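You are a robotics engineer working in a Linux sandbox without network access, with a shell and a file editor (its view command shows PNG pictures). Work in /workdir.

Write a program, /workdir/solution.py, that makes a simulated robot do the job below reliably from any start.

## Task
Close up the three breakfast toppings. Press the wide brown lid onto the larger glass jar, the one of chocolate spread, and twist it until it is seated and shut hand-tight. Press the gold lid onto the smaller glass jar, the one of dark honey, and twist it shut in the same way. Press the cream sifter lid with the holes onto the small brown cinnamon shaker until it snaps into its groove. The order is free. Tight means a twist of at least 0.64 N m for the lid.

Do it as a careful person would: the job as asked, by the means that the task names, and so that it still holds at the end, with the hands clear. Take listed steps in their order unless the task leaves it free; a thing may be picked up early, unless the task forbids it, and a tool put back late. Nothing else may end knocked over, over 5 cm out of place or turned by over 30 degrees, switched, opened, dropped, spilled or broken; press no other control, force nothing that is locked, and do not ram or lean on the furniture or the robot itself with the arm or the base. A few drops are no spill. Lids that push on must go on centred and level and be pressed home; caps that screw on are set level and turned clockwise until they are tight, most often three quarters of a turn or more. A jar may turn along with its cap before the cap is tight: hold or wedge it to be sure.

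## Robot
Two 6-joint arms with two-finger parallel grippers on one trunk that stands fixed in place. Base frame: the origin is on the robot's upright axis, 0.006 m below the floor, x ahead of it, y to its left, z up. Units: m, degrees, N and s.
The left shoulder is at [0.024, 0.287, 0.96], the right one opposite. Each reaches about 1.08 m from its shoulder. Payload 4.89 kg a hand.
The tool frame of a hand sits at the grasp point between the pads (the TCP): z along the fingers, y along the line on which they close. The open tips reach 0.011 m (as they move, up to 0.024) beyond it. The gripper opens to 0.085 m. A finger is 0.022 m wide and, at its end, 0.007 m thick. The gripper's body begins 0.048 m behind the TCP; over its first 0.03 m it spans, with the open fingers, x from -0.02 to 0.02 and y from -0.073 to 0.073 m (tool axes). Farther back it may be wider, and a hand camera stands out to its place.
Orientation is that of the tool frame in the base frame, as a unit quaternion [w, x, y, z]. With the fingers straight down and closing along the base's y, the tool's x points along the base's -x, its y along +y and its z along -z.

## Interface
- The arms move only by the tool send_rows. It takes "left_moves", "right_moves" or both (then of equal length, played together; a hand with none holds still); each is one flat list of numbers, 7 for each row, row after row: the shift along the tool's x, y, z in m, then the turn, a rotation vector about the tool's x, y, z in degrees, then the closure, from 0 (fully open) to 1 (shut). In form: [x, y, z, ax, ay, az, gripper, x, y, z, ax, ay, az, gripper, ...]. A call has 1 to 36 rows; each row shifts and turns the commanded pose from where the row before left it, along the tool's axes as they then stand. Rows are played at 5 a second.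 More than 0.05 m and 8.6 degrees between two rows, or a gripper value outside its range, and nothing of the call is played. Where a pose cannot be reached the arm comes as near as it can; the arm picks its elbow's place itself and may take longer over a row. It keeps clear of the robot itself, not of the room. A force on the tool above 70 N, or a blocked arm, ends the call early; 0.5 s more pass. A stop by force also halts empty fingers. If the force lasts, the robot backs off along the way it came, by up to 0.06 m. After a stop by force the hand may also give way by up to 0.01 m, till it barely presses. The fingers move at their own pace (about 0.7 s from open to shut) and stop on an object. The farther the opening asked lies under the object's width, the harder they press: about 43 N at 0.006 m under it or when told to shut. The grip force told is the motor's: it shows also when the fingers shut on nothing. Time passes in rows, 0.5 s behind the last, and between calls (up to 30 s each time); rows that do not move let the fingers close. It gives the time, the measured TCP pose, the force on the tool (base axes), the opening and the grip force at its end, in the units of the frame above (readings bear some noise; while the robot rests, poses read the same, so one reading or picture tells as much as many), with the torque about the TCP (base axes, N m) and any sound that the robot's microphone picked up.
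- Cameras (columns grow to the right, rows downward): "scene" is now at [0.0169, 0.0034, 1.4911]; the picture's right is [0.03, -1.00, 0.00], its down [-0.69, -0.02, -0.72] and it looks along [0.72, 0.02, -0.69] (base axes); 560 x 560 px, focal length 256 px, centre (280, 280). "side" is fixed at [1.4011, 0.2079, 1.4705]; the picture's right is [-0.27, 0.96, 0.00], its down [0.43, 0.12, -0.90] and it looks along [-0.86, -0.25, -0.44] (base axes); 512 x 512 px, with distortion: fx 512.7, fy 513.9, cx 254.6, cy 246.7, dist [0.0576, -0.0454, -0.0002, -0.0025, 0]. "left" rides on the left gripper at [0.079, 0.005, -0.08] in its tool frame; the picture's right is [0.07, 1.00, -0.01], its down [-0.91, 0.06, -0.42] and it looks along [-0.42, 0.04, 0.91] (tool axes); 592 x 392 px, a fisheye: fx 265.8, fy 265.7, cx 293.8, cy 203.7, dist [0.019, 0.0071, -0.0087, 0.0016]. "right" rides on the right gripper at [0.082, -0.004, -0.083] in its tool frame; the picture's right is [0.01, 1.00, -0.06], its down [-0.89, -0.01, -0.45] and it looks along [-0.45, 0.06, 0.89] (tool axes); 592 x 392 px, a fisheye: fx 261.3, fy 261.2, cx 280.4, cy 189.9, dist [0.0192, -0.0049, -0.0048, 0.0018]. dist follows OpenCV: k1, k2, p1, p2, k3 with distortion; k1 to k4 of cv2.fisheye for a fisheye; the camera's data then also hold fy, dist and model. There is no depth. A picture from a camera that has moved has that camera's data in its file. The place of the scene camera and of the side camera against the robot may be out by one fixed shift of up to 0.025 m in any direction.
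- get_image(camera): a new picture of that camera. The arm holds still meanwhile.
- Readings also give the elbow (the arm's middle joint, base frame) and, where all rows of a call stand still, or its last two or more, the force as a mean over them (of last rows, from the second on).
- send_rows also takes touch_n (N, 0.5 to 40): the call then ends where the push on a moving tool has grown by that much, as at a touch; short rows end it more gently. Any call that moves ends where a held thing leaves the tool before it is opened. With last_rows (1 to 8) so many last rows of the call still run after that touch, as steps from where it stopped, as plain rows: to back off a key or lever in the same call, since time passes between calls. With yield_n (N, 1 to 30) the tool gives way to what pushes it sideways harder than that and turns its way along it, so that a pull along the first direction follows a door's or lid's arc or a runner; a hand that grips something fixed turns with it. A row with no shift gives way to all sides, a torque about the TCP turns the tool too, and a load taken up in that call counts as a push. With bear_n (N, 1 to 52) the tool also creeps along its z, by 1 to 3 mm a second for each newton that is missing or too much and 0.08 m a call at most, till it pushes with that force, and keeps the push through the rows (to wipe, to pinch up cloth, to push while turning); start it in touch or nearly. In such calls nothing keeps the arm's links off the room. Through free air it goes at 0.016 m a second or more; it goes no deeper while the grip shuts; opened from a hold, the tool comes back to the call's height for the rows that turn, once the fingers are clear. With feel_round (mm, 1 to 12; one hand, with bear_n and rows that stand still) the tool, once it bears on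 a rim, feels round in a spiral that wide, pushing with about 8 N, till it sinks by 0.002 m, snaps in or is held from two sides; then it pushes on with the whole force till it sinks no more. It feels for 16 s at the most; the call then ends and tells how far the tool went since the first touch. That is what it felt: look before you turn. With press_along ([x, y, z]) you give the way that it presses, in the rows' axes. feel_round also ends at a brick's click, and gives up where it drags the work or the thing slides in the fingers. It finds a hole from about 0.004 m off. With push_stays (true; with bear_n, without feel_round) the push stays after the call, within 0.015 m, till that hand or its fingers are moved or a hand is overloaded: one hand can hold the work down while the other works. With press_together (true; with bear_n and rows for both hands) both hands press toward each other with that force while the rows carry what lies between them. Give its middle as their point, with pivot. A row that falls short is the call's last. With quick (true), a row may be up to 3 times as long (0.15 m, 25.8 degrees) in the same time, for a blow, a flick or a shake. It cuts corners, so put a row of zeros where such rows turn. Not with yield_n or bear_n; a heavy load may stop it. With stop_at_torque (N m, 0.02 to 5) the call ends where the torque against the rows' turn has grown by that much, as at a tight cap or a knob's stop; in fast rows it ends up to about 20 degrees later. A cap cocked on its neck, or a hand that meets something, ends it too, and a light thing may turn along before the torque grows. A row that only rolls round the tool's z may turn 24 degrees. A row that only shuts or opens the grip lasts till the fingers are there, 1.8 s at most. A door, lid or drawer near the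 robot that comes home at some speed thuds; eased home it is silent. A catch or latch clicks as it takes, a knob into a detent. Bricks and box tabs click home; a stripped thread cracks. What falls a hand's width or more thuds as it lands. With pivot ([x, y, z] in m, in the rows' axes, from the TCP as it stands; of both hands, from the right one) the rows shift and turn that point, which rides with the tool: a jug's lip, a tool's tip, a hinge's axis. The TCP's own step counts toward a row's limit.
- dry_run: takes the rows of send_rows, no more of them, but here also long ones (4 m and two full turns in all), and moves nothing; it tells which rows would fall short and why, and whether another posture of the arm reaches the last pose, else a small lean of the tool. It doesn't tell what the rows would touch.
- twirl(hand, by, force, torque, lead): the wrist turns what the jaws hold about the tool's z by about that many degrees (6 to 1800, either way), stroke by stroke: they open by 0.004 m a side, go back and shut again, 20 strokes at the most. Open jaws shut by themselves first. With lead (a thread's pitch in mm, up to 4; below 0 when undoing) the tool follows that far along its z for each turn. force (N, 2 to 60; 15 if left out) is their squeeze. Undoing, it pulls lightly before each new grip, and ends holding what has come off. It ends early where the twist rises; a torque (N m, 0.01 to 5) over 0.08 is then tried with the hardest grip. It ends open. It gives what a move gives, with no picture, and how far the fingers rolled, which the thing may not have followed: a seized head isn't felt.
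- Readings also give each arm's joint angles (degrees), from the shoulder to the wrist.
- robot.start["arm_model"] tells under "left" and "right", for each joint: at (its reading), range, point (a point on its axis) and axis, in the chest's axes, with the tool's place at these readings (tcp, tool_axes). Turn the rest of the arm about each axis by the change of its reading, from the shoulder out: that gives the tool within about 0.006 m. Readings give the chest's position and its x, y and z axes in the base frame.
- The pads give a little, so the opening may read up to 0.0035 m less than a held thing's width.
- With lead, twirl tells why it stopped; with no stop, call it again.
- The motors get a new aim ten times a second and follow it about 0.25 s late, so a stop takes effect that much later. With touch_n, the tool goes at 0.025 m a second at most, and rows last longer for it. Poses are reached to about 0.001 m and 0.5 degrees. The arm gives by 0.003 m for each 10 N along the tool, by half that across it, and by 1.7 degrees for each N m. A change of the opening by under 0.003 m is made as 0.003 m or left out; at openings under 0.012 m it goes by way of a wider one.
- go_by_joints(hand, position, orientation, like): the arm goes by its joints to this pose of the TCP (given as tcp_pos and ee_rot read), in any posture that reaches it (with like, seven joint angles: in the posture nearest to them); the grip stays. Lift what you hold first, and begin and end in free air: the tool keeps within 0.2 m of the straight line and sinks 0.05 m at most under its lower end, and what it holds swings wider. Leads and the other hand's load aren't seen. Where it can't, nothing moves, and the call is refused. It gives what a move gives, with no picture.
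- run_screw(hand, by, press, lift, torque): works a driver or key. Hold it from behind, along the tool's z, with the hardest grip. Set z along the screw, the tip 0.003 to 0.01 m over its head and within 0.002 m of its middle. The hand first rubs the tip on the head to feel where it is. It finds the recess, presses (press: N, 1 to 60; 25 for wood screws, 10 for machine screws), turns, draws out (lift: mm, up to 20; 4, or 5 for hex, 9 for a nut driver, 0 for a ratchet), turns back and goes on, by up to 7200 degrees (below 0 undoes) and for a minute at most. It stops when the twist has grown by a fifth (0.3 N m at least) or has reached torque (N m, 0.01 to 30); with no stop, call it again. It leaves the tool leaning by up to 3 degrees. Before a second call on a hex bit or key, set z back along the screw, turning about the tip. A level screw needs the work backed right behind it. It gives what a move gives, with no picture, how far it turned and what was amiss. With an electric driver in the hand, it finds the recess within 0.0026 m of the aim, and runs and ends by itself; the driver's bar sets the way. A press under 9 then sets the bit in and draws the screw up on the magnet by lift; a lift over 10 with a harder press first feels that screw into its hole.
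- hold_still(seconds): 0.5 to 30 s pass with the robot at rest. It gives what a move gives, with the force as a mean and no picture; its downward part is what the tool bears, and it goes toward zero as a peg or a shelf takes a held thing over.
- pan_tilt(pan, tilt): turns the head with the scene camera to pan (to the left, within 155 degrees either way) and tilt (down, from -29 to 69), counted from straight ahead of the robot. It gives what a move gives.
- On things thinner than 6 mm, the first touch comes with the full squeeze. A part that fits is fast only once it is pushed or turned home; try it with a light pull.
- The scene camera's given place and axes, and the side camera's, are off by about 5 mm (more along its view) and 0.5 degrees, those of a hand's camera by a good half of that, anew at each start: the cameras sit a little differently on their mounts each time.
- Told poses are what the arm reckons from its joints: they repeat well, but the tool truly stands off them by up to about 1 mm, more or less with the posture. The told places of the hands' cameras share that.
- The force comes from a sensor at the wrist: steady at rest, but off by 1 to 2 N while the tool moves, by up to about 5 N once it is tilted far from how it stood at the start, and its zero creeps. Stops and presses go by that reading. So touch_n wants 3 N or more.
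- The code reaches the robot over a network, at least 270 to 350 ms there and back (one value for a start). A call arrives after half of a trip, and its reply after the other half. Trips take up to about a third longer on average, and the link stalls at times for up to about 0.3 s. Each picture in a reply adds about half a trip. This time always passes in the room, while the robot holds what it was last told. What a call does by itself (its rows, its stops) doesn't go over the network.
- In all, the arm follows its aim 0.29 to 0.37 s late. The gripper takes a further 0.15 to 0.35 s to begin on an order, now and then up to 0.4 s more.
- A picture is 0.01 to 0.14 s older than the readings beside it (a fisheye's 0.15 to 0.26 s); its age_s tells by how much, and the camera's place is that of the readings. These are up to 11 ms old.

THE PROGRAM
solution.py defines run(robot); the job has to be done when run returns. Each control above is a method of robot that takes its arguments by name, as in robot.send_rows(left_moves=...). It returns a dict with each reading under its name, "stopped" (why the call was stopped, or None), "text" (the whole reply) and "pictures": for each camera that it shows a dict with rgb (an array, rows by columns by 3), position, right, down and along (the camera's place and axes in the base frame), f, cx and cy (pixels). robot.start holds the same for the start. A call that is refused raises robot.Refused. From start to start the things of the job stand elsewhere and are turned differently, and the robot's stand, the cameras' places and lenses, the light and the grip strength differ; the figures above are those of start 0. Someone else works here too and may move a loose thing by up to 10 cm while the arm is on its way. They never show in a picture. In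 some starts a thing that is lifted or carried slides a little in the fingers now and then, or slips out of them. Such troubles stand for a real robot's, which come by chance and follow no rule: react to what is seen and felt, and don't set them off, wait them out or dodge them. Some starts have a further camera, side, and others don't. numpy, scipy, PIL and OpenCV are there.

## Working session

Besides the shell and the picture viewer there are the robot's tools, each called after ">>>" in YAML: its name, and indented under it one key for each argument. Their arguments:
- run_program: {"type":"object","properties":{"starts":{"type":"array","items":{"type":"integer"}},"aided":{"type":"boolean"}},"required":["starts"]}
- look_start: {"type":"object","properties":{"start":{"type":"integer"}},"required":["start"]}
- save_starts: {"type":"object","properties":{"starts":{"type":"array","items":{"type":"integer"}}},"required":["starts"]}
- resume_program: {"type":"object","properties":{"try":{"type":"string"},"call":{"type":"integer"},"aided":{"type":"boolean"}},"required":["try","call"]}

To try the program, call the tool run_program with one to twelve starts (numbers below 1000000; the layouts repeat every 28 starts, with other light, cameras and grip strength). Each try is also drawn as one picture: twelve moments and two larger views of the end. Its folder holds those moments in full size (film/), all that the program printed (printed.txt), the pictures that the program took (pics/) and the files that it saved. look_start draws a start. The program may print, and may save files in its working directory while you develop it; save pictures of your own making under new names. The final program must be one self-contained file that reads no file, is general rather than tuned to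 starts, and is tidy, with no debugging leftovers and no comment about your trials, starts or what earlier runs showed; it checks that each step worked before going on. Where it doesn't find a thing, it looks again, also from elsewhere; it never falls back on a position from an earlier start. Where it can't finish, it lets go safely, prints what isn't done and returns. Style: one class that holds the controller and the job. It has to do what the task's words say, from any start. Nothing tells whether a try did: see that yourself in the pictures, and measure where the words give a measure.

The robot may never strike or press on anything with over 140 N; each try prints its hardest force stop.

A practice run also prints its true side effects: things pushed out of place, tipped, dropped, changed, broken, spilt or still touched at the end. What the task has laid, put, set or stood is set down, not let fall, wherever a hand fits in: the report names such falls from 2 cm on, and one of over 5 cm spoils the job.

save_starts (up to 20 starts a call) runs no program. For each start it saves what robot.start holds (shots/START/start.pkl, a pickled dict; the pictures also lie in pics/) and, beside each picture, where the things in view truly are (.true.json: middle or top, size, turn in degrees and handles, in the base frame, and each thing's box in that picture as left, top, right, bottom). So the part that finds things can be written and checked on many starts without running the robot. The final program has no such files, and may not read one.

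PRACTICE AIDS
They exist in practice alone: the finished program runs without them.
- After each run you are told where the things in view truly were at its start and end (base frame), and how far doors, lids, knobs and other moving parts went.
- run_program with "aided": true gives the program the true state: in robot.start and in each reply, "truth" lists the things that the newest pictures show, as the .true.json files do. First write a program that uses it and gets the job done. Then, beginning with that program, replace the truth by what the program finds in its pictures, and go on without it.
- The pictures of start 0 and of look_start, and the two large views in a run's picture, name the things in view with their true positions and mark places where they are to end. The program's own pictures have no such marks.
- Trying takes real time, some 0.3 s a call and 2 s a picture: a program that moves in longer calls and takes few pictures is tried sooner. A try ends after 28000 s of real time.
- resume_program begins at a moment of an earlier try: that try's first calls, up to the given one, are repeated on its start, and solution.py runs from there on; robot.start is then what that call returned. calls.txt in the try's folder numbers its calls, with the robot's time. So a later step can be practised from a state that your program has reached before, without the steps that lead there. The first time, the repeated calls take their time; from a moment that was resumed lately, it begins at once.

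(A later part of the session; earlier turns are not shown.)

View /workdir/out/m0.png

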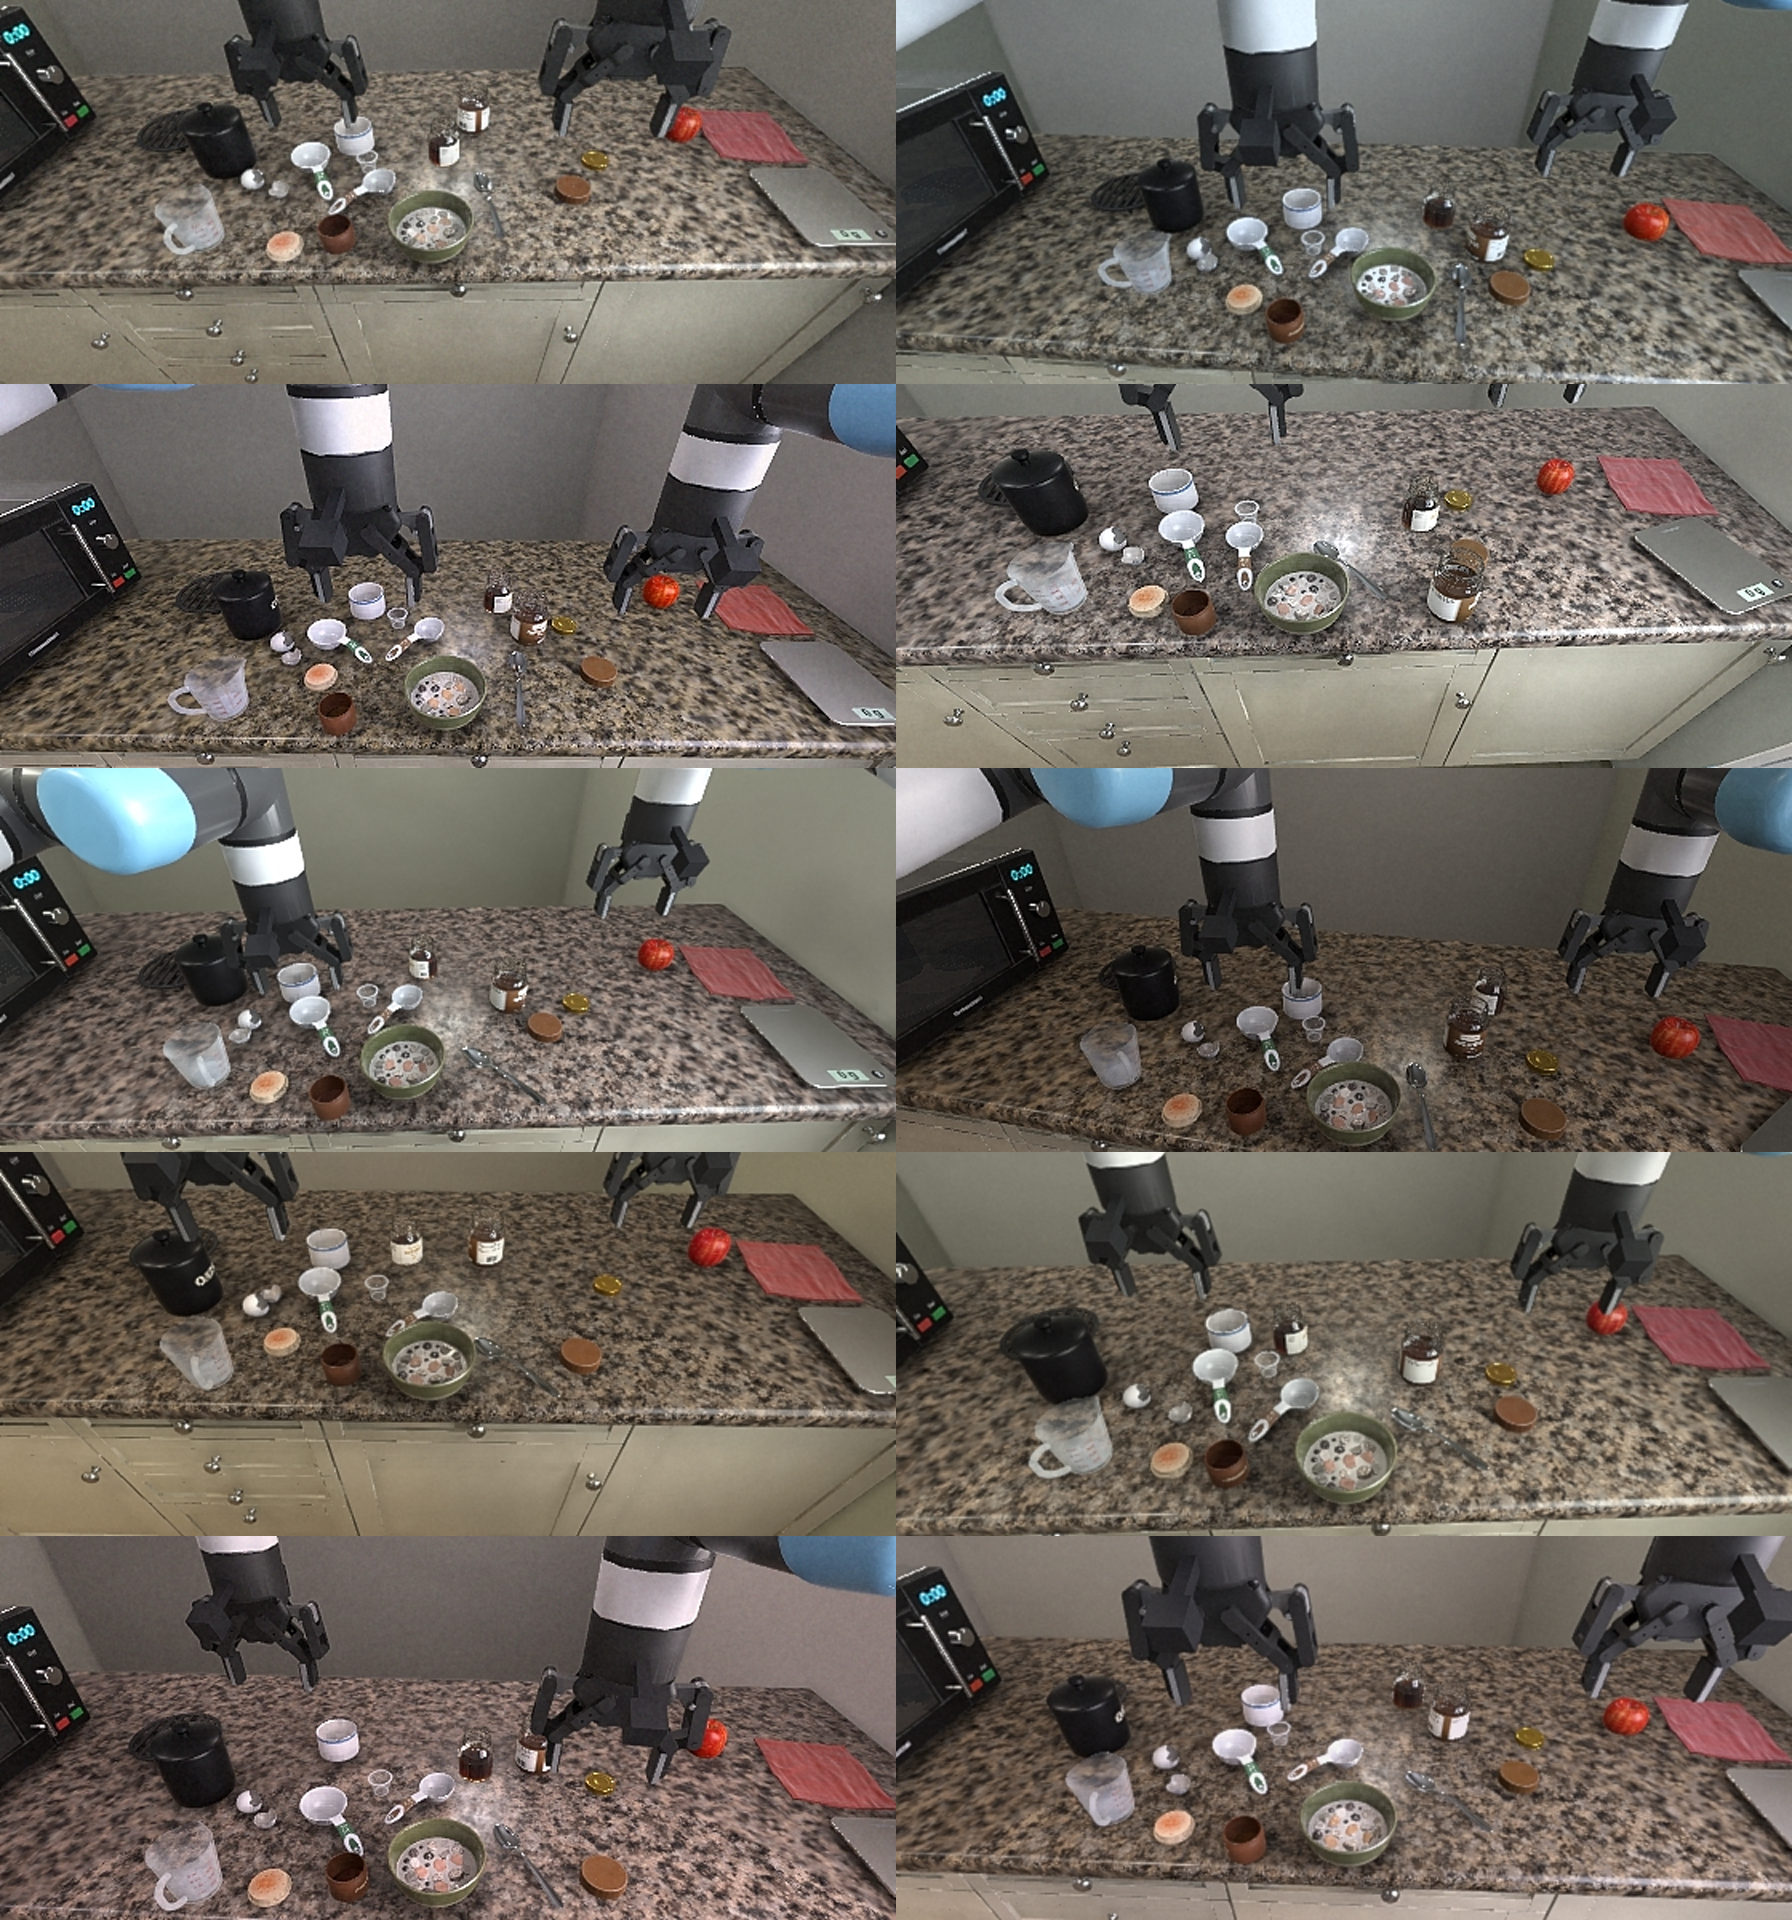

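View /workdir/out/m10.png

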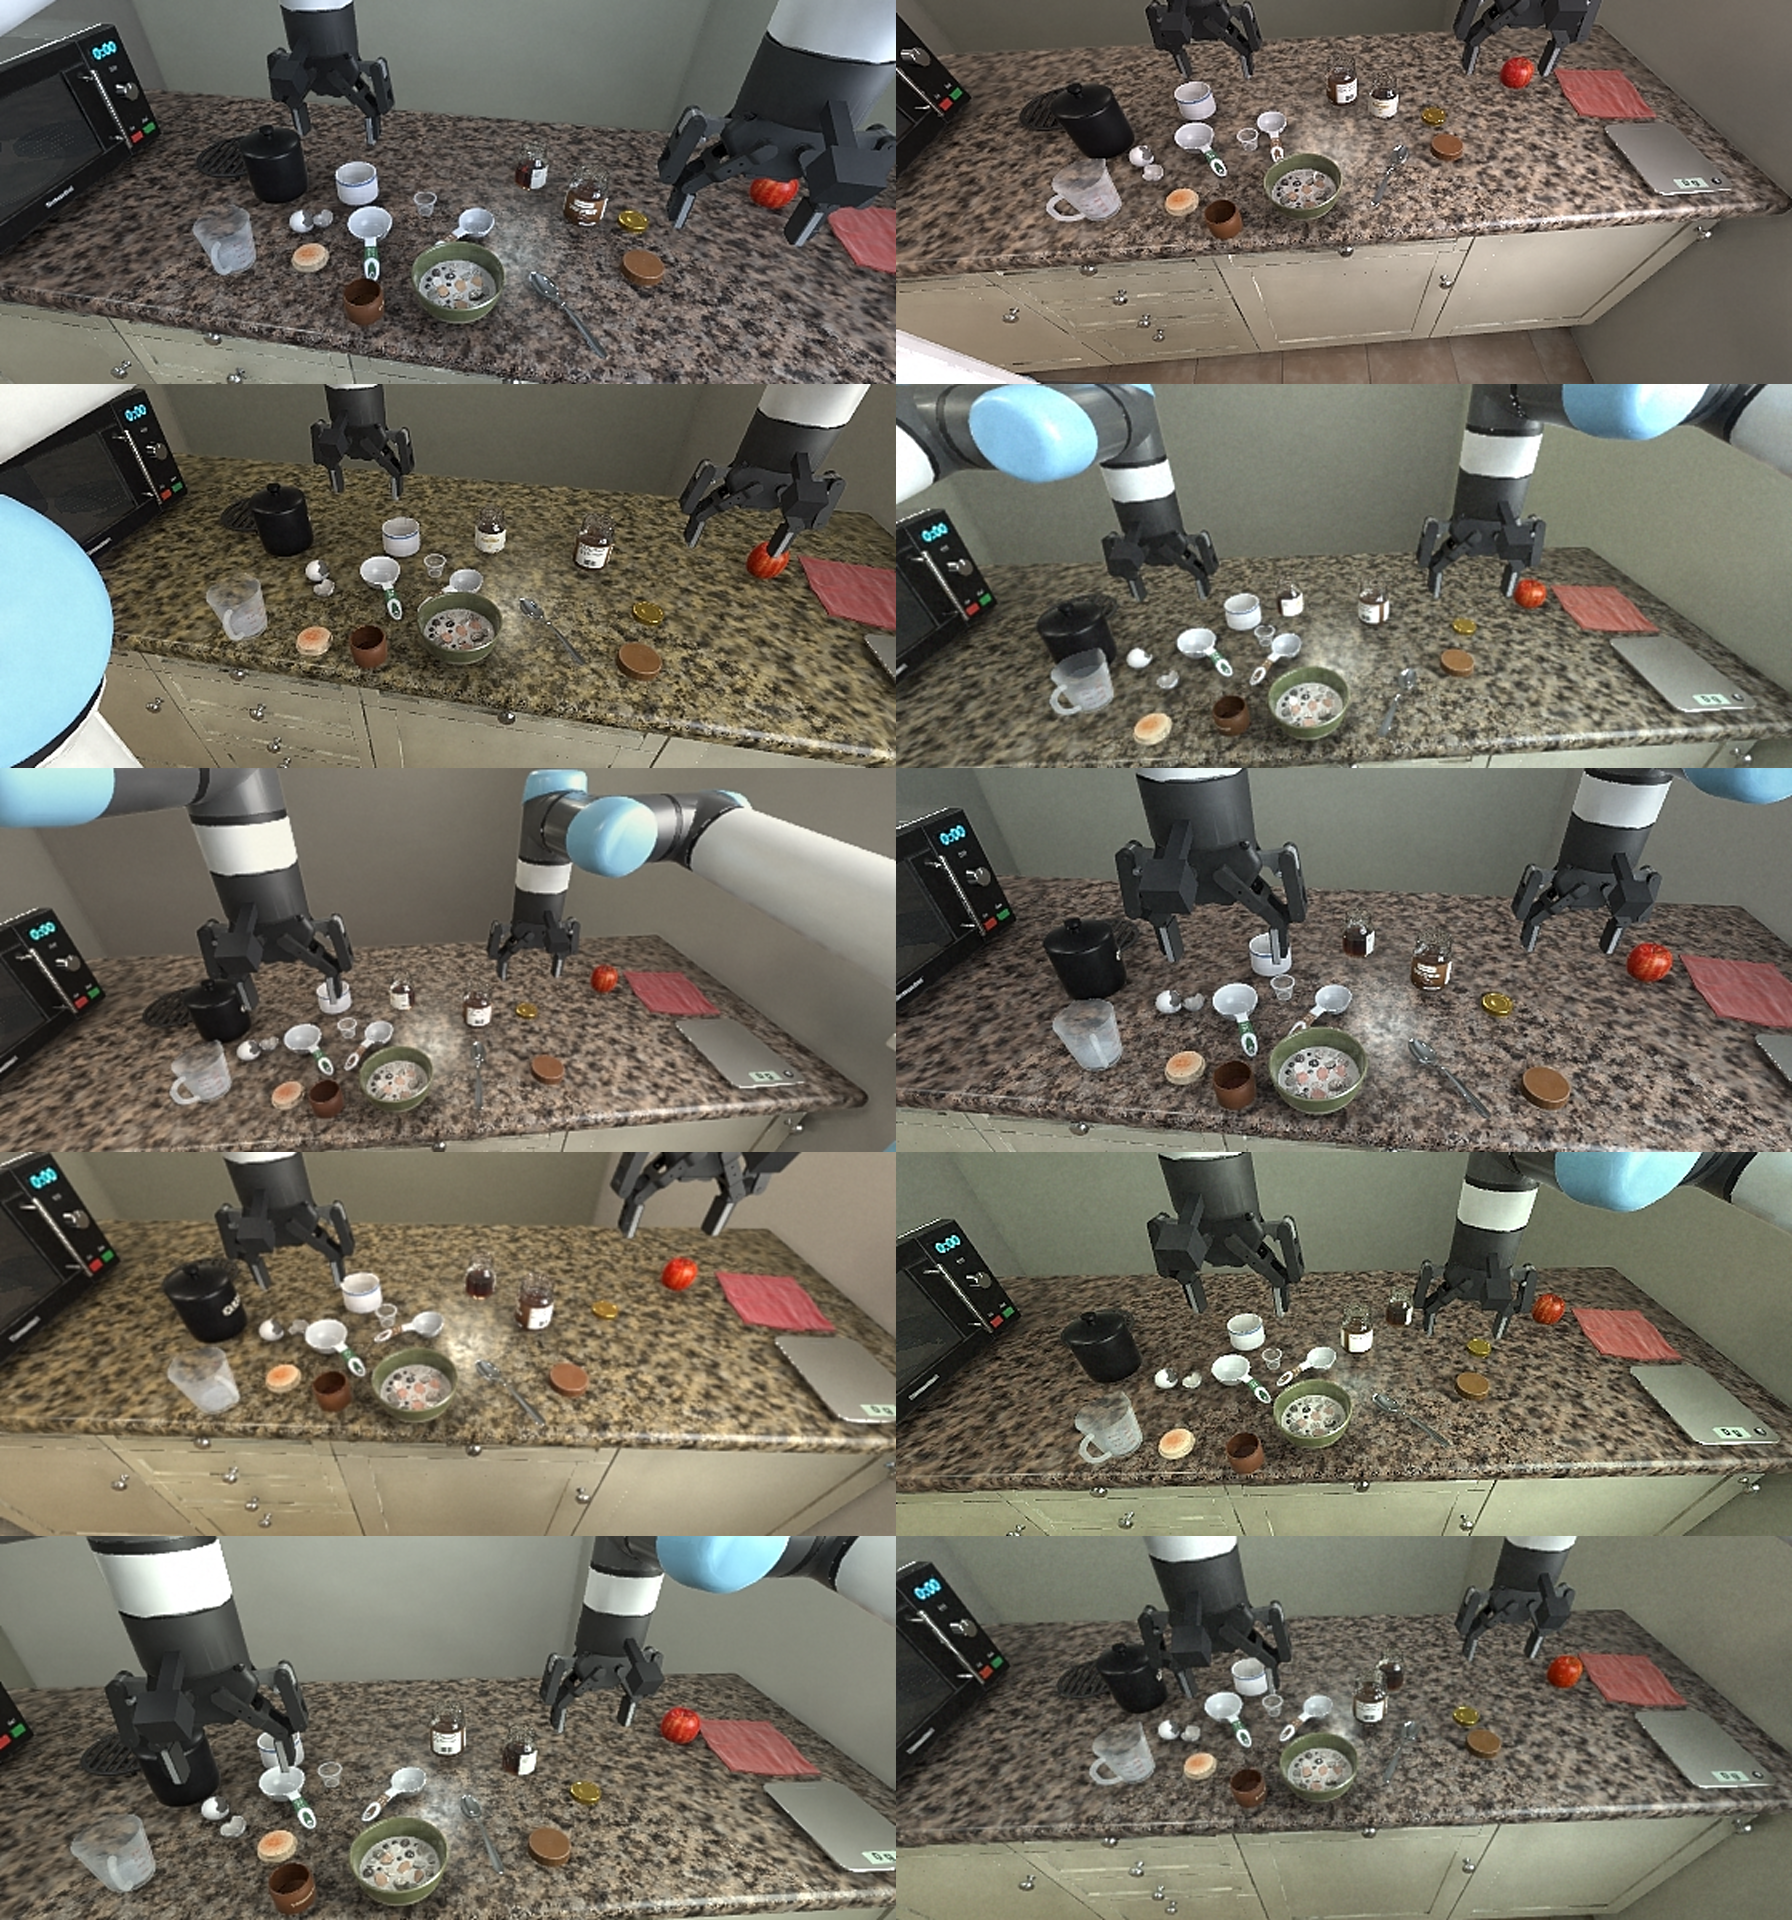

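```bash
cd /workdir; cat > dev/base.py <<'E'
import pickle, time
import numpy as np, cv2
from scipy.spatial.transform import Rotation as Rot

def frame(yaw, pitch=90.0, flip=False):
    """tool z points along heading yaw, pitch below level. Tool x (camera) is at the back/below, or with flip ahead/above."""
    a, p = np.radians(yaw), np.radians(pitch)
    z = np.array([np.cos(a)*np.cos(p), np.sin(a)*np.cos(p), -np.sin(p)])
    y = np.array([-np.sin(a), np.cos(a), 0.0]) * (-1 if flip else 1)
    return np.column_stack([np.cross(y, z), y, z])
def quat(R):
    q = Rot.from_matrix(R).as_quat(); return [float(q[3]), float(q[0]), float(q[1]), float(q[2])]
class Base:
    def __init__(s, robot):
        s.r = robot; s.last = robot.start
        s.grip = {h: (1.0 if robot.start[h+'_gripper_force']>10 else float(np.clip(1-robot.start[h+'_finger_gap']/0.085,0,1))) for h in ('left','right')}
        s.shots = []
    def pos(s, h): return np.array(s.last[h+'_tcp_pos'])
    def rot(s, h):
        w,x,y,z = s.last[h+'_ee_rot']; return Rot.from_quat([x,y,z,w]).as_matrix()
    def call(s, name, **kw):
        r = getattr(s.r, name)(**kw)
        if 'left_tcp_pos' in r: s.last = r
        if r.get('stopped'): print('   STOP', name, r['stopped'])
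        return r
    def rows(s, h, way, step=0.04, turn=8.0):
        p, R = s.pos(h), s.rot(h); out = []
        for q, Q in way:
            q = p if q is None else np.array(q, float); Q = R if Q is None else Q
            rv = Rot.from_matrix(R.T@Q).as_rotvec()
            n = int(max(1, np.ceil(np.linalg.norm(q-p)/step), np.ceil(np.degrees(np.linalg.norm(rv))/turn)))
            d = (q-p)/n; dR = Rot.from_rotvec(rv/n).as_matrix()
            for i in range(n):
                out.append([*(R.T@d), *np.degrees(rv/n), s.grip[h]]); R = R@dR
            p = q
        return out
    def send(s, h, rows, **kw):
        for i in range(0, len(rows), 36):
            r = s.call('send_rows', **{h+'_moves': [float(v) for row in rows[i:i+36] for v in row]}, **kw)
            if r['stopped']: break
        return r
    def move(s, h, p=None, R=None, step=0.04, turn=8.0, **kw):
        return s.send(h, s.rows(h, [(p, R)], step, turn), **kw)
    def path(s, h, way, step=0.04, turn=8.0, **kw):
        return s.send(h, s.rows(h, way, step, turn), **kw)
    def jaws(s, h, g, n=1, **kw):
        s.grip[h] = g; return s.send(h, [[0,0,0,0,0,0,g]]*n, **kw)
    def pic(s, cam, tag=''):
        r = s.call('get_image', camera=cam); p = r['pictures'][cam]
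        s.shots.append(dict(cam=cam, tag=tag, pic=p, truth=r.get('truth'), read={k:v for k,v in s.last.items() if k not in('pictures','text','truth')}))
        return r
    def say(s, h, tag=''):
        L = s.last
        print(tag, 't',L['time'], 'p', L[h+'_tcp_pos'], 'F', L[h+'_wrist_force'], 'M', L[h+'_moment'], 'gap', L[h+'_finger_gap'], L[h+'_gripper_force'], 'q', L[h+'_joint angles'], [ (k,L[k]) for k in L if k not in s.r.start and k not in ('truth',)])
    def save(s): pickle.dump(s.shots, open('shots.pkl','wb'))
E
cat > dev/e1.py <<'E'
def run(robot):
    s = Base(robot)
    print(robot.start.get('truth'))
    print([m for m in dir(robot) if not m.startswith('_')])
    t=time.time()
    r = s.move('right', [0.62,-0.27,1.13], frame(0))
    print(time.time()-t, r.keys(), list(r['pictures'])); print(r['text'])
    t=time.time(); r = s.pic('right'); print(time.time()-t, r.keys()); print(r['text']); print(r.get('truth'))
    s.move('right', [0.70,-0.2,1.13], frame(0)); s.say('right'); s.pic('right')
    s.move('right', [0.70,-0.1,1.13], frame(20,70)); s.say('right'); s.pic('right')
    s.move('right', [0.80,-0.05,1.11], frame(25,55)); s.say('right'); s.pic('right')
    rows = s.rows('right', [([0.908,-0.032,1.02], frame(25,90))])
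    r = robot.dry_run(right_moves=[float(v) for row in rows for v in row]); print(r)
    s.move('left', [0.52,0.25,1.06], frame(0)); s.say('left'); s.pic('left')
    s.move('left', [0.52,0.25,1.06], frame(90)); s.say('left'); s.pic('left')
    s.move('left', [0.45,0.35,1.3], frame(0)); s.say('left')
    s.move('right', [0.45,-0.5,1.3], frame(0)); s.say('right')
    r=s.call('pan_tilt', pan=0, tilt=42); print(r.keys(), list(r['pictures']))
    s.pic('scene')
    try:
        r = s.call('go_by_joints', hand='left', position=[0.6,0.1,1.2], orientation=quat(frame(-40,20,True)), like=[20,0,0,100,180,-90,0]); print(r['text'])
    except robot.Refused as e: print('refused', e)
    s.pic('scene'); s.pic('side'); s.pic('left')
    s.save()
E
cat dev/base.py dev/e1.py > solution.py
cat > dev/kin.py <<'E'
import numpy as np,pickle
from base import *
d=pickle.load(open('/workdir/shots/0/start.pkl','rb'))
AM=d['arm_model']
def fk(h,q):
    m=AM[h]; R=np.eye(3); t=np.zeros(3); pts=[];ax=[]
    for i in range(7):
        a=np.array(m['axis'][i]); p=np.array(m['point'][i])
        pts.append(R@p+t); ax.append(R@a)
        Q=Rot.from_rotvec(a*np.radians(q[i]-m['at'][i])).as_matrix()
        t=R@(p-Q@p)+t; R=R@Q
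    o=np.array([0,0,.96])
    return R@np.array(m['tcp'])+t+o, R@np.array(m['tool_axes']).T, np.array(pts)+o, np.array(ax)
def ik(h,p,R,q):
    q=np.array(q,float)
    for it in range(100):
        P,Q,pts,ax=fk(h,q)
        e=np.r_[p-P,0.3*Rot.from_matrix(R@Q.T).as_rotvec()]
        J=np.vstack([np.cross(ax,P-pts).T,0.3*ax.T])
        dq=np.linalg.solve(J.T@J+1e-4*np.eye(7),J.T@e)
        q+=np.degrees(dq)*min(1,0.3/max(1e-9,np.abs(dq).max()))
    return q,np.linalg.norm(e)
if __name__=='__main__':
    np.set_printoptions(precision=3,suppress=True)
    for h in('left','right'):
        print(fk(h,[0]*7))
    for p in ([0.6,0.1,1.2],[0.7,-0.1,0.96],[0.6,-0.25,0.96],[0.908,-0.032,0.96]):
      for q0 in ([20,0,0,100,0,-90,0],[20,0,0,100,160,90,180]):
        q,e=ik('left',np.array(p),frame(-40,20,True),q0); print(p,q,round(e,4)); print(fk('left',q)[2][3:].ravel())
E
cd dev; python3 kin.py
```

```text
(array([0.16 , 0.044, 1.777]), array([[-1., -0.,  0.],
       [-0.,  0., -1.],
       [ 0., -1., -0.]]), array([[0.06 , 0.42 , 0.96 ],
       [0.06 , 0.282, 0.96 ],
       [0.06 , 0.282, 0.96 ],
       [0.06 , 0.413, 1.385],
       [0.06 , 0.413, 1.777],
       [0.06 , 0.286, 1.777],
       [0.16 , 0.186, 1.777]]), array([[ 0.,  0., -1.],
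       [-0.,  1.,  0.],
       [ 0.,  0.,  0.],
       [-0.,  1., -0.],
       [ 0., -1.,  0.],
       [ 1.,  0., -0.],
       [-0.,  1.,  0.]]))
(array([ 0.16 , -0.044,  1.777]), array([[-1., -0., -0.],
       [-0.,  0.,  1.],
       [-0.,  1., -0.]]), array([[ 0.06 , -0.42 ,  0.96 ],
       [ 0.06 , -0.282,  0.96 ],
       [ 0.06 , -0.282,  0.96 ],
       [ 0.06 , -0.413,  1.385],
       [ 0.06 , -0.413,  1.777],
       [ 0.06 , -0.286,  1.777],
       [ 0.16 , -0.186,  1.777]]), array([[ 0.,  0.,  1.],
       [-0.,  1.,  0.],
       [ 0.,  0.,  0.],
       [-0.,  1., -0.],
       [ 0., -1., -0.],
       [-1., -0., -0.],
       [-0.,  1., -0.]]))
[0.6, 0.1, 1.2] [  6.083   4.112   0.     87.284 -22.277 -58.378 -12.948] 0.0
[0.09  0.41  1.384 0.479 0.368 1.374 0.466 0.242 1.374 0.498 0.186 1.248]
[0.6, 0.1, 1.2] [  6.102   0.177   0.    119.461 185.967  58.387 167.057] 0.0
[0.061 0.413 1.385 0.399 0.377 1.191 0.386 0.25  1.191 0.498 0.186 1.248]
[0.7, -0.1, 0.96] [ 25.776  37.622   0.     76.505   3.556 -76.652  -4.952] 0.0
[ 0.291  0.301  1.297  0.613  0.145  1.136  0.557  0.031  1.136  0.598
 -0.014  1.008]
[0.7, -0.1, 0.96] [ 25.79   45.694   0.     96.042 211.163  76.657 175.051] 0.0
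[ 0.331  0.281  1.257  0.549  0.176  0.949  0.494  0.061  0.949  0.598
 -0.014  1.008]
[0.6, -0.25, 0.96] [ 42.959  43.099   0.     66.824  -0.091 -92.782   1.015] 0.0
[ 0.268  0.217  1.27   0.538 -0.034  1.137  0.451 -0.127  1.137  0.498
 -0.164  1.008]
[0.6, -0.25, 0.96] [ 42.973  49.555   0.     87.504 207.041  92.787 181.02 ] 0.0
[ 0.292  0.194  1.236  0.487  0.012  0.949  0.401 -0.081  0.949  0.498
 -0.164  1.008]
[0.908, -0.032, 0.96] [ 13.974  61.681   0.     32.14  -18.22  -65.651  -9.478] 0.0
[0.421 0.323 1.162 0.801 0.228 1.135 0.77  0.105 1.135 0.806 0.054 1.008]
[0.908, -0.032, 0.96] [ 13.985  59.92    0.     64.747 192.624  65.653 170.524] 0.0
[0.415 0.324 1.173 0.728 0.247 0.95  0.697 0.123 0.95  0.806 0.054 1.008]
```

```bash
cd /workdir; sed -i 's/like=\[20,0,0,100,180,-90,0\]/like=[6,4,0,87,-22,-58,-13]/' dev/e1.py; cat dev/base.py dev/e1.py > solution.py
```

```text
(no output)
```

>>> run_program:
  starts: [0]
  aided: true

```text
start 0: the program ran to its end; ended at 31 s after 21 calls; force stops 0; side effects: none; picture: runs/002_start0/film.png
truly, at the start (base frame, m): cinnamon shaker middle [0.513, 0.22, 0.939], turned 12.0 degrees; choc spread jar middle [0.908, -0.032, 0.971], turned 110.0 degrees; honey jar middle [0.774, 0.035, 0.964], turned -3.0 degrees; breakfast bowl middle [0.515, 0.046, 0.949], turned 36.0 degrees; sifter lid middle [0.497, 0.317, 0.923], turned -3.0 degrees; quarter-cup measure middle [0.635, 0.198, 0.927], turned 129.0 degrees; glass measuring jug middle [0.502, 0.475, 0.963], turned 1.0 degrees; eggshell middle [0.639, 0.373, 0.929], turned 24.0 degrees; small plastic cup middle [0.731, 0.202, 0.934], turned -16.0 degrees; half-cup measure middle [0.7, 0.308, 0.932], turned -150.0 degrees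; spoon middle [0.618, -0.064, 0.924], turned 13.0 degrees
truly, at the end (base frame, m): cinnamon shaker middle [0.513, 0.22, 0.939], turned 12.0 degrees; choc spread jar middle [0.908, -0.032, 0.971], turned 110.0 degrees; honey jar middle [0.774, 0.035, 0.964], turned -3.0 degrees; breakfast bowl middle [0.515, 0.046, 0.949], turned 36.0 degrees; quarter-cup measure middle [0.635, 0.198, 0.927], turned 129.0 degrees; small plastic cup middle [0.731, 0.202, 0.934], turned -16.0 degrees; spoon middle [0.618, -0.064, 0.924], turned 13.0 degrees; sifter lid middle [0.497, 0.317, 0.923], turned -3.0 degrees; half-cup measure middle [0.7, 0.308, 0.932], turned -150.0 degrees; blue-rimmed ramekin middle [0.812, 0.245, 0.947], turned 35.0 degrees; eggshell middle [0.639, 0.373, 0.929], turned 24.0 degrees; lid middle [0.661, -0.237, 0.926], turned 0.0 degrees; eggshell middle [0.668, 0.437, 0.937], turned 1.0 degrees; pantry cupboard drawer middle [0.707, 0.005, 0.783], slid to 0.0 (shut 0.0, open 0.445)
truly, parts that move: pantry cupboard drawer slides from 0 (shut) to 445 (open) mm: 0 at the start, 0 to 0 on the way, 0 at the end
: [-1.0, -0.04, 0.0], 'now': 0.0, 'shut_open': [0.0, 0.445]}, {'name': 'glass measuring jug', 'centre': [0.502, 0.475, 0.963], 'size': [0.134, 0.088, 0.094], 'yaw': 1.0, 'tilt': 0, 'foot_top_z': [0.916, 1.01]}, {'name': 'eggshell', 'centre': [0.639, 0.373, 0.929], 'size': [0.041, 0.039, 0.026], 'yaw': 24.0, 'tilt': 7, 'foot_top_z': [0.912, 0.945]}, {'name': 'half-cup measure', 'centre': [0.7, 0.308, 0.932], 'size': [0.165, 0.08, 0.04], 'yaw': -150.0, 'tilt': 7, 'foot_top_z': [0.901, 0.964]}], 'pictures': {}}
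 t 11.9 p [0.5194, 0.2502, 1.0597] F [-0.2, 0.3, 0.0] M [-0.06, -0.03, 0.02] gap 0.0851 0.0 q [4.3, -1.6, 0.0, 103.7, 102.0, 89.8, 4.4] [("left joints allow a turn about the tool's z of", [180.0, -170.0])]
 t 15.7 p [0.5201, 0.2503, 1.0597] F [-0.1, -0.1, 0.2] M [0.01, -0.02, 0.0] gap 0.0851 0.1 q [4.5, -1.7, 0.0, 104.1, 102.8, 90.3, 94.4] [("left joints allow a turn about the tool's z of", [270.0, -80.0])]
 t 19.6 p [0.4508, 0.3496, 1.3008] F [0.1, 0.1, -0.4] M [-0.02, 0.01, -0.01] gap 0.0851 0.1 q [-9.6, -11.1, 0.0, 76.0, 64.9, 89.9, -9.6] [("left joints allow a turn about the tool's z of", [160.0, -180.0])]
 t 23.9 p [0.4515, -0.5006, 1.3012] F [0.3, 0.0, 0.0] M [0.01, 0.04, 0.0] gap 0.0851 0.1 q [-31.2, -10.7, 0.0, 75.7, 65.0, 90.0, -31.4] [("right joints allow a turn about the tool's z of", [200.0, -140.0])]
dict_keys(['stopped', 'text', 'time', 'left_tcp_pos', 'left_ee_rot', 'left_wrist_force', 'left_moment', 'left_finger_gap', 'left_gripper_force', 'left_joint angles', 'left_elbow', 'right_tcp_pos', 'right_ee_rot', 'right_wrist_force', 'right_moment', 'right_finger_gap', 'right_gripper_force', 'right_joint angles', 'right_elbow', 'chest position', 'chest axes', 'head pan, tilt', 'truth', 'pictures']) []
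time: 29.7
left_tcp_pos: [0.5996, 0.0997, 1.2001]
left_ee_rot: [0.196, 0.769, -0.28, 0.54]
left_wrist_force: [-2.2, -2.5, -0.1]
left_moment: [0.15, -0.08, 0.47]
left_finger_gap: 0.0851
left_gripper_force: 0.1
left_joint angles: [6.1, 4.0, 0.0, 87.4, -22.2, -58.4, -12.9]
left_elbow: [0.089, 0.4099, 1.384]
right_tcp_pos: [0.4514, -0.5006, 1.3013]
right_ee_rot: [-0.001, -0.002, 1.0, -0.001]
right_wrist_force: [0.5, 0.4, 0.5]
right_moment: [-0.06, 0.06, 0.01]
right_finger_gap: 0.0851
right_gripper_force: 0.1
right_joint angles: [-31.1, -10.6, 0.0, 75.6, 65.0, 90.1, -31.3]
right_elbow: [-0.0039, -0.373, 1.3781]
chest position: [-0.0001, -0.0001, 0.9601]
chest axes: [[1.0, 0.0, 0.0001], [0.0, 1.0, 0.0], [-0.0001, 0.0, 1.0]]
head pan, tilt: [0.0, 42.0]
```

```bash
cd /workdir; ls -R runs/002_start0 | head -60; cut -c1-700 runs/002_start0/printed.txt | grep -v '^left_\|^chest\|^right_\|^head' | head -24; cat runs/002_start0/calls.txt | cut -c1-150
```

```text
runs/002_start0:
calls.txt
film
film.png
pics
printed.txt
shots.pkl
solution.py

runs/002_start0/film:
00_0s.png
01_5s.png
02_5s.png
03_12s.png
04_20s.png
05_20s.png
06_25s.png
07_25s.png
08_26s.png
09_30s.png
10_30s.png
11_31s.png

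runs/002_start0/pics:
000_left.json
000_left.png
000_right.json
000_right.png
000_scene.json
000_scene.png
000_side.json
000_side.png
002_right.json
002_right.png
004_right.json
004_right.png
007_right.json
007_right.png
009_right.json
009_right.png
013_left.json
013_left.png
015_left.json
015_left.png
021_scene.json
021_scene.png
023_scene.json
023_scene.png
024_side.json
024_side.png
025_left.json
025_left.png
[{'name': 'cinnamon shaker', 'centre': [0.513, 0.22, 0.939], 'size': [0.063, 0.062, 0.046], 'yaw': 12.0, 'tilt': 0, 'foot_top_z': [0.916, 0.962]}, {'name': 'choc spread jar', 'centre': [0.908, -0.032, 0.971], 'size': [0.078, 0.078, 0.11], 'yaw': 110.0, 'tilt': 0, 'foot_top_z': [0.916, 1.026]}, {'name': 'honey jar', 'centre': [0.774, 0.035, 0.964], 'size': [0.07, 0.07, 0.096], 'yaw': -3.0, 'tilt': 0, 'foot_top_z': [0.916, 1.012]}, {'name': 'breakfast bowl', 'centre': [0.515, 0.046, 0.949], 'size': [0.15, 0.148, 0.067], 'yaw': 36.0, 'tilt': 0, 'foot_top_z': [0.916, 0.983]}, {'name': 'sifter lid', 'centre': [0.497, 0.317, 0.923], 'size': [0.068, 0.066, 0.015], 'yaw': -3.0, 'tilt': 0, 'foot_top_
['Refused', 'start']
2.0840506553649902 dict_keys(['stopped', 'text', 'time', 'left_tcp_pos', 'left_ee_rot', 'left_wrist_force', 'left_moment', 'left_finger_gap', 'left_gripper_force', 'left_joint angles', 'left_elbow', 'right_tcp_pos', 'right_ee_rot', 'right_wrist_force', 'right_moment', 'right_finger_gap', 'right_gripper_force', 'right_joint angles', 'right_elbow', "right joints allow a turn about the tool's z of", 'chest position', 'chest axes', 'head pan, tilt', 'truth', 'pictures']) []
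time: 2.7
right joints allow a turn about the tool's z of: [170.0, -170.0]
1.09889554977417 dict_keys(['stopped', 'text', 'taken', 'truth', 'pictures'])
taken
[{'name': 'cinnamon shaker', 'centre': [0.513, 0.22, 0.939], 'size': [0.063, 0.062, 0.046], 'yaw': 12.0, 'tilt': 0, 'foot_top_z': [0.916, 0.962]}, {'name': 'choc spread jar', 'centre': [0.908, -0.032, 0.971], 'size': [0.078, 0.078, 0.11], 'yaw': 110.0, 'tilt': 0, 'foot_top_z': [0.916, 1.026]}, {'name': 'honey jar', 'centre': [0.774, 0.035, 0.964], 'size': [0.07, 0.07, 0.096], 'yaw': -3.0, 'tilt': 0, 'foot_top_z': [0.916, 1.012]}, {'name': 'lid', 'centre': [0.661, -0.237, 0.926], 'size': [0.074, 0.073, 0.02], 'yaw': 0.0, 'tilt': 0, 'foot_top_z': [0.916, 0.936]}, {'name': 'lid', 'centre': [0.764, -0.308, 0.923], 'size': [0.06, 0.059, 0.014], 'yaw': -1.0, 'tilt': 0, 'foot_top_z': [0.916, 0.93]}
 t 4.8 p [0.7002, -0.1997, 1.1298] F [0.3, 0.0, -0.1] M [0.0, 0.05, 0.02] gap 0.0851 0.0 q [7.6, 23.9, 0.0, 62.6, 86.5, 90.0, 7.7] [("right joints allow a turn about the tool's z of", [160.0, -180.0])]
 t 7.0 p [0.6989, -0.1003, 1.1303] F [0.8, 0.2, 0.0] M [-0.01, 0.09, 0.0] gap 0.0851 0.0 q [15.3, 18.3, 0.0, 77.6, 116.1, 88.7, -4.7] [("right joints allow a turn about the tool's z of", [180.0, -170.0])]
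 t 9.0 p [0.8001, -0.0494, 1.1099] F [0.6, 1.0, 0.7] M [-0.11, 0.05, -0.04] gap 0.0851 0.1 q [15.6, 29.5, 0.0, 72.0, 136.1, 84.5, -7.6] [("right joints allow a turn about the tool's z of", [180.0, -160.0])]
{'stopped': None, 'text': 'right hand would fall short: row 4, 5 (row 4: joint 3 at its end (1 is at the shoulder); short by 0.008 m and 2.0 degrees; no clear posture reaches the last pose from here; it does with the tool turned by [13.0, -27.0, 0.0] degrees about the base axes)', 'right hand would fall short': 'row 4, 5 (row 4: joint 3 at its end (1 is at the shoulder); short by 0.008 m and 2.0 degrees; no clear posture reaches the last pose from here; it does with the tool turned by [13.0, -27.0, 0.0] degrees about the base axes)', 'truth': [{'name': 'cinnamon shaker', 'centre': [0.513, 0.22, 0.939], 'size': [0.063, 0.062, 0.046], 'yaw': 12.0, 'tilt': 0, 'foot_top_z': [0.916, 0.962]}, {'na
 t 11.9 p [0.5194, 0.2502, 1.0597] F [-0.2, 0.3, 0.0] M [-0.06, -0.03, 0.02] gap 0.0851 0.0 q [4.3, -1.6, 0.0, 103.7, 102.0, 89.8, 4.4] [("left joints allow a turn about the tool's z of", [180.0, -170.0])]
 t 15.7 p [0.5201, 0.2503, 1.0597] F [-0.1, -0.1, 0.2] M [0.01, -0.02, 0.0] gap 0.0851 0.1 q [4.5, -1.7, 0.0, 104.1, 102.8, 90.3, 94.4] [("left joints allow a turn about the tool's z of", [270.0, -80.0])]
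 t 19.6 p [0.4508, 0.3496, 1.3008] F [0.1, 0.1, -0.4] M [-0.02, 0.01, -0.01] gap 0.0851 0.1 q [-9.6, -11.1, 0.0, 76.0, 64.9, 89.9, -9.6] [("left joints allow a turn about the tool's z of", [160.0, -180.0])]
 t 23.9 p [0.4515, -0.5006, 1.3012] F [0.3, 0.0, 0.0] M [0.01, 0.04, 0.0] gap 0.0851 0.1 q [-31.2, -10.7, 0.0, 75.7, 65.0, 90.0, -31.4] [("right joints allow a turn about the tool's z of", [200.0, -140.0])]
dict_keys(['stopped', 'text', 'time', 'left_tcp_pos', 'left_ee_rot', 'left_wrist_force', 'left_moment', 'left_finger_gap', 'left_gripper_force', 'left_joint angles', 'left_elbow', 'right_tcp_pos', 'right_ee_rot', 'right_wrist_force', 'right_moment', 'right_finger_gap', 'right_gripper_force', 'right_joint angles', 'right_elbow', 'chest position', 'chest axes', 'head pan, tilt', 'truth', 'pictures']) []
time: 29.7
1 2.7 s send_rows
2 3.0 s get_image
3 4.8 s send_rows
4 5.1 s get_image
5 7.0 s send_rows
6 7.3 s get_image
7 9.0 s send_rows
8 9.3 s get_image
9 9.8 s dry_run
10 11.9 s send_rows
11 12.2 s get_image
12 15.7 s send_rows
13 16.0 s get_image
14 19.6 s send_rows
15 23.9 s send_rows
16 25.2 s pan_tilt
17 25.5 s get_image
18 29.7 s go_by_joints
19 30.0 s get_image
20 30.4 s get_image
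21 30.9 s get_image
```

View /workdir/runs/002_start0/film.png

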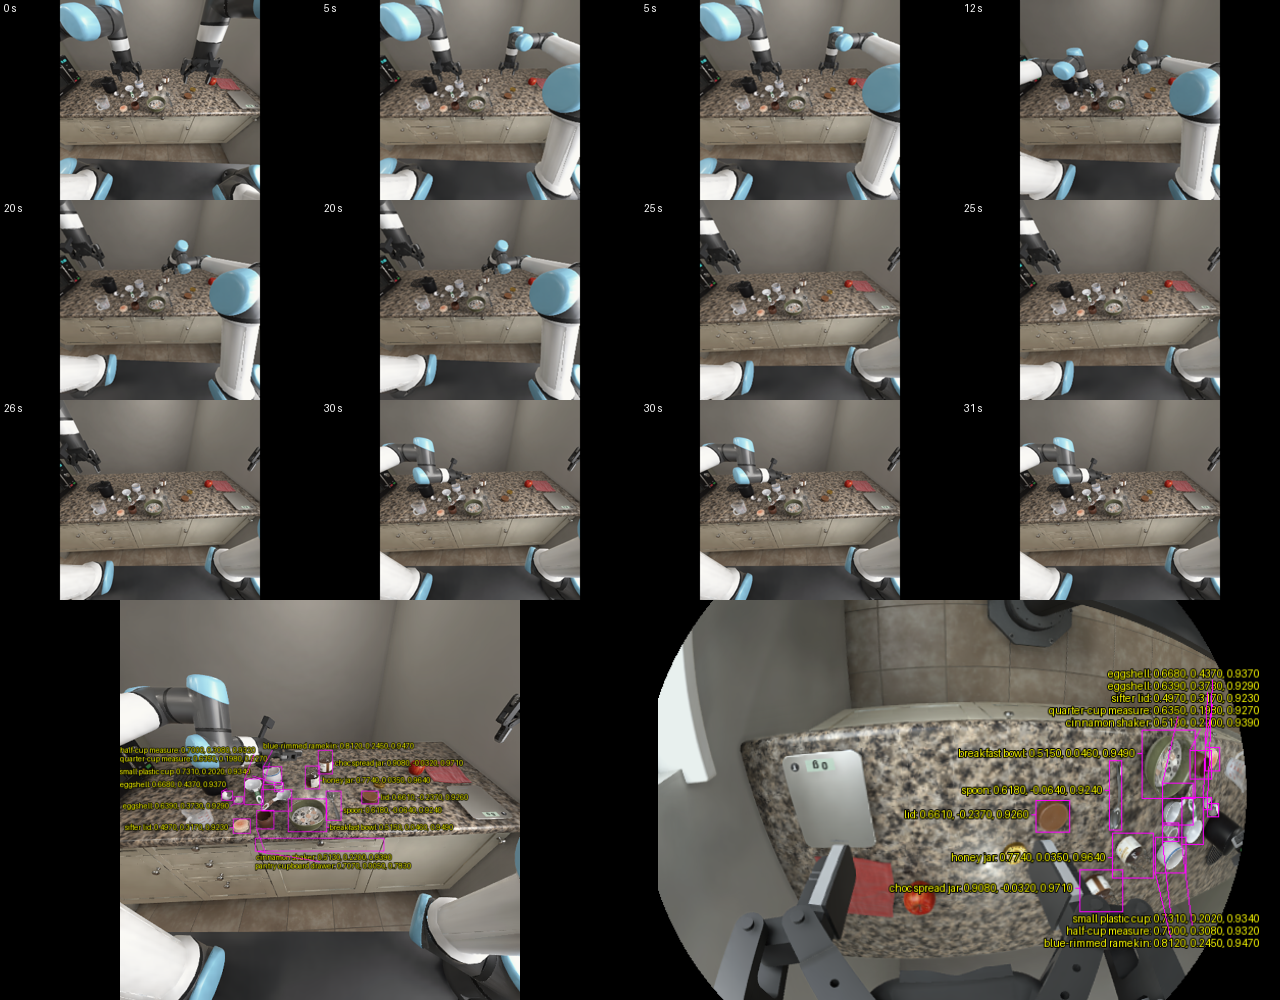

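```bash
cd /workdir; cat > dev/mont.py <<'E'
import sys,cv2,numpy as np
def mont(ims,cols,out=None):
    h=max(i.shape[0] for i in ims); w=max(i.shape[1] for i in ims)
    ims=[np.pad(i,((0,h-i.shape[0]),(0,w-i.shape[1]),(0,0))) for i in ims]
    while len(ims)%cols: ims.append(ims[0]*0)
    m=np.vstack([np.hstack(ims[i:i+cols]) for i in range(0,len(ims),cols)])
    if out: cv2.imwrite(out,m)
    return m
if __name__=='__main__':
    out,cols,sc=sys.argv[1],int(sys.argv[2]),float(sys.argv[3])
    mont([cv2.resize(cv2.imread(f),None,fx=sc,fy=sc,interpolation=cv2.INTER_CUBIC if sc>1 else cv2.INTER_AREA) for f in sys.argv[4:]],cols,out)
E
P=runs/002_start0/pics; python3 dev/mont.py out/a.png 2 1.4 $P/002_right.png $P/004_right.png $P/007_right.png $P/009_right.png $P/013_left.png $P/015_left.png
```

```text
(no output)
```

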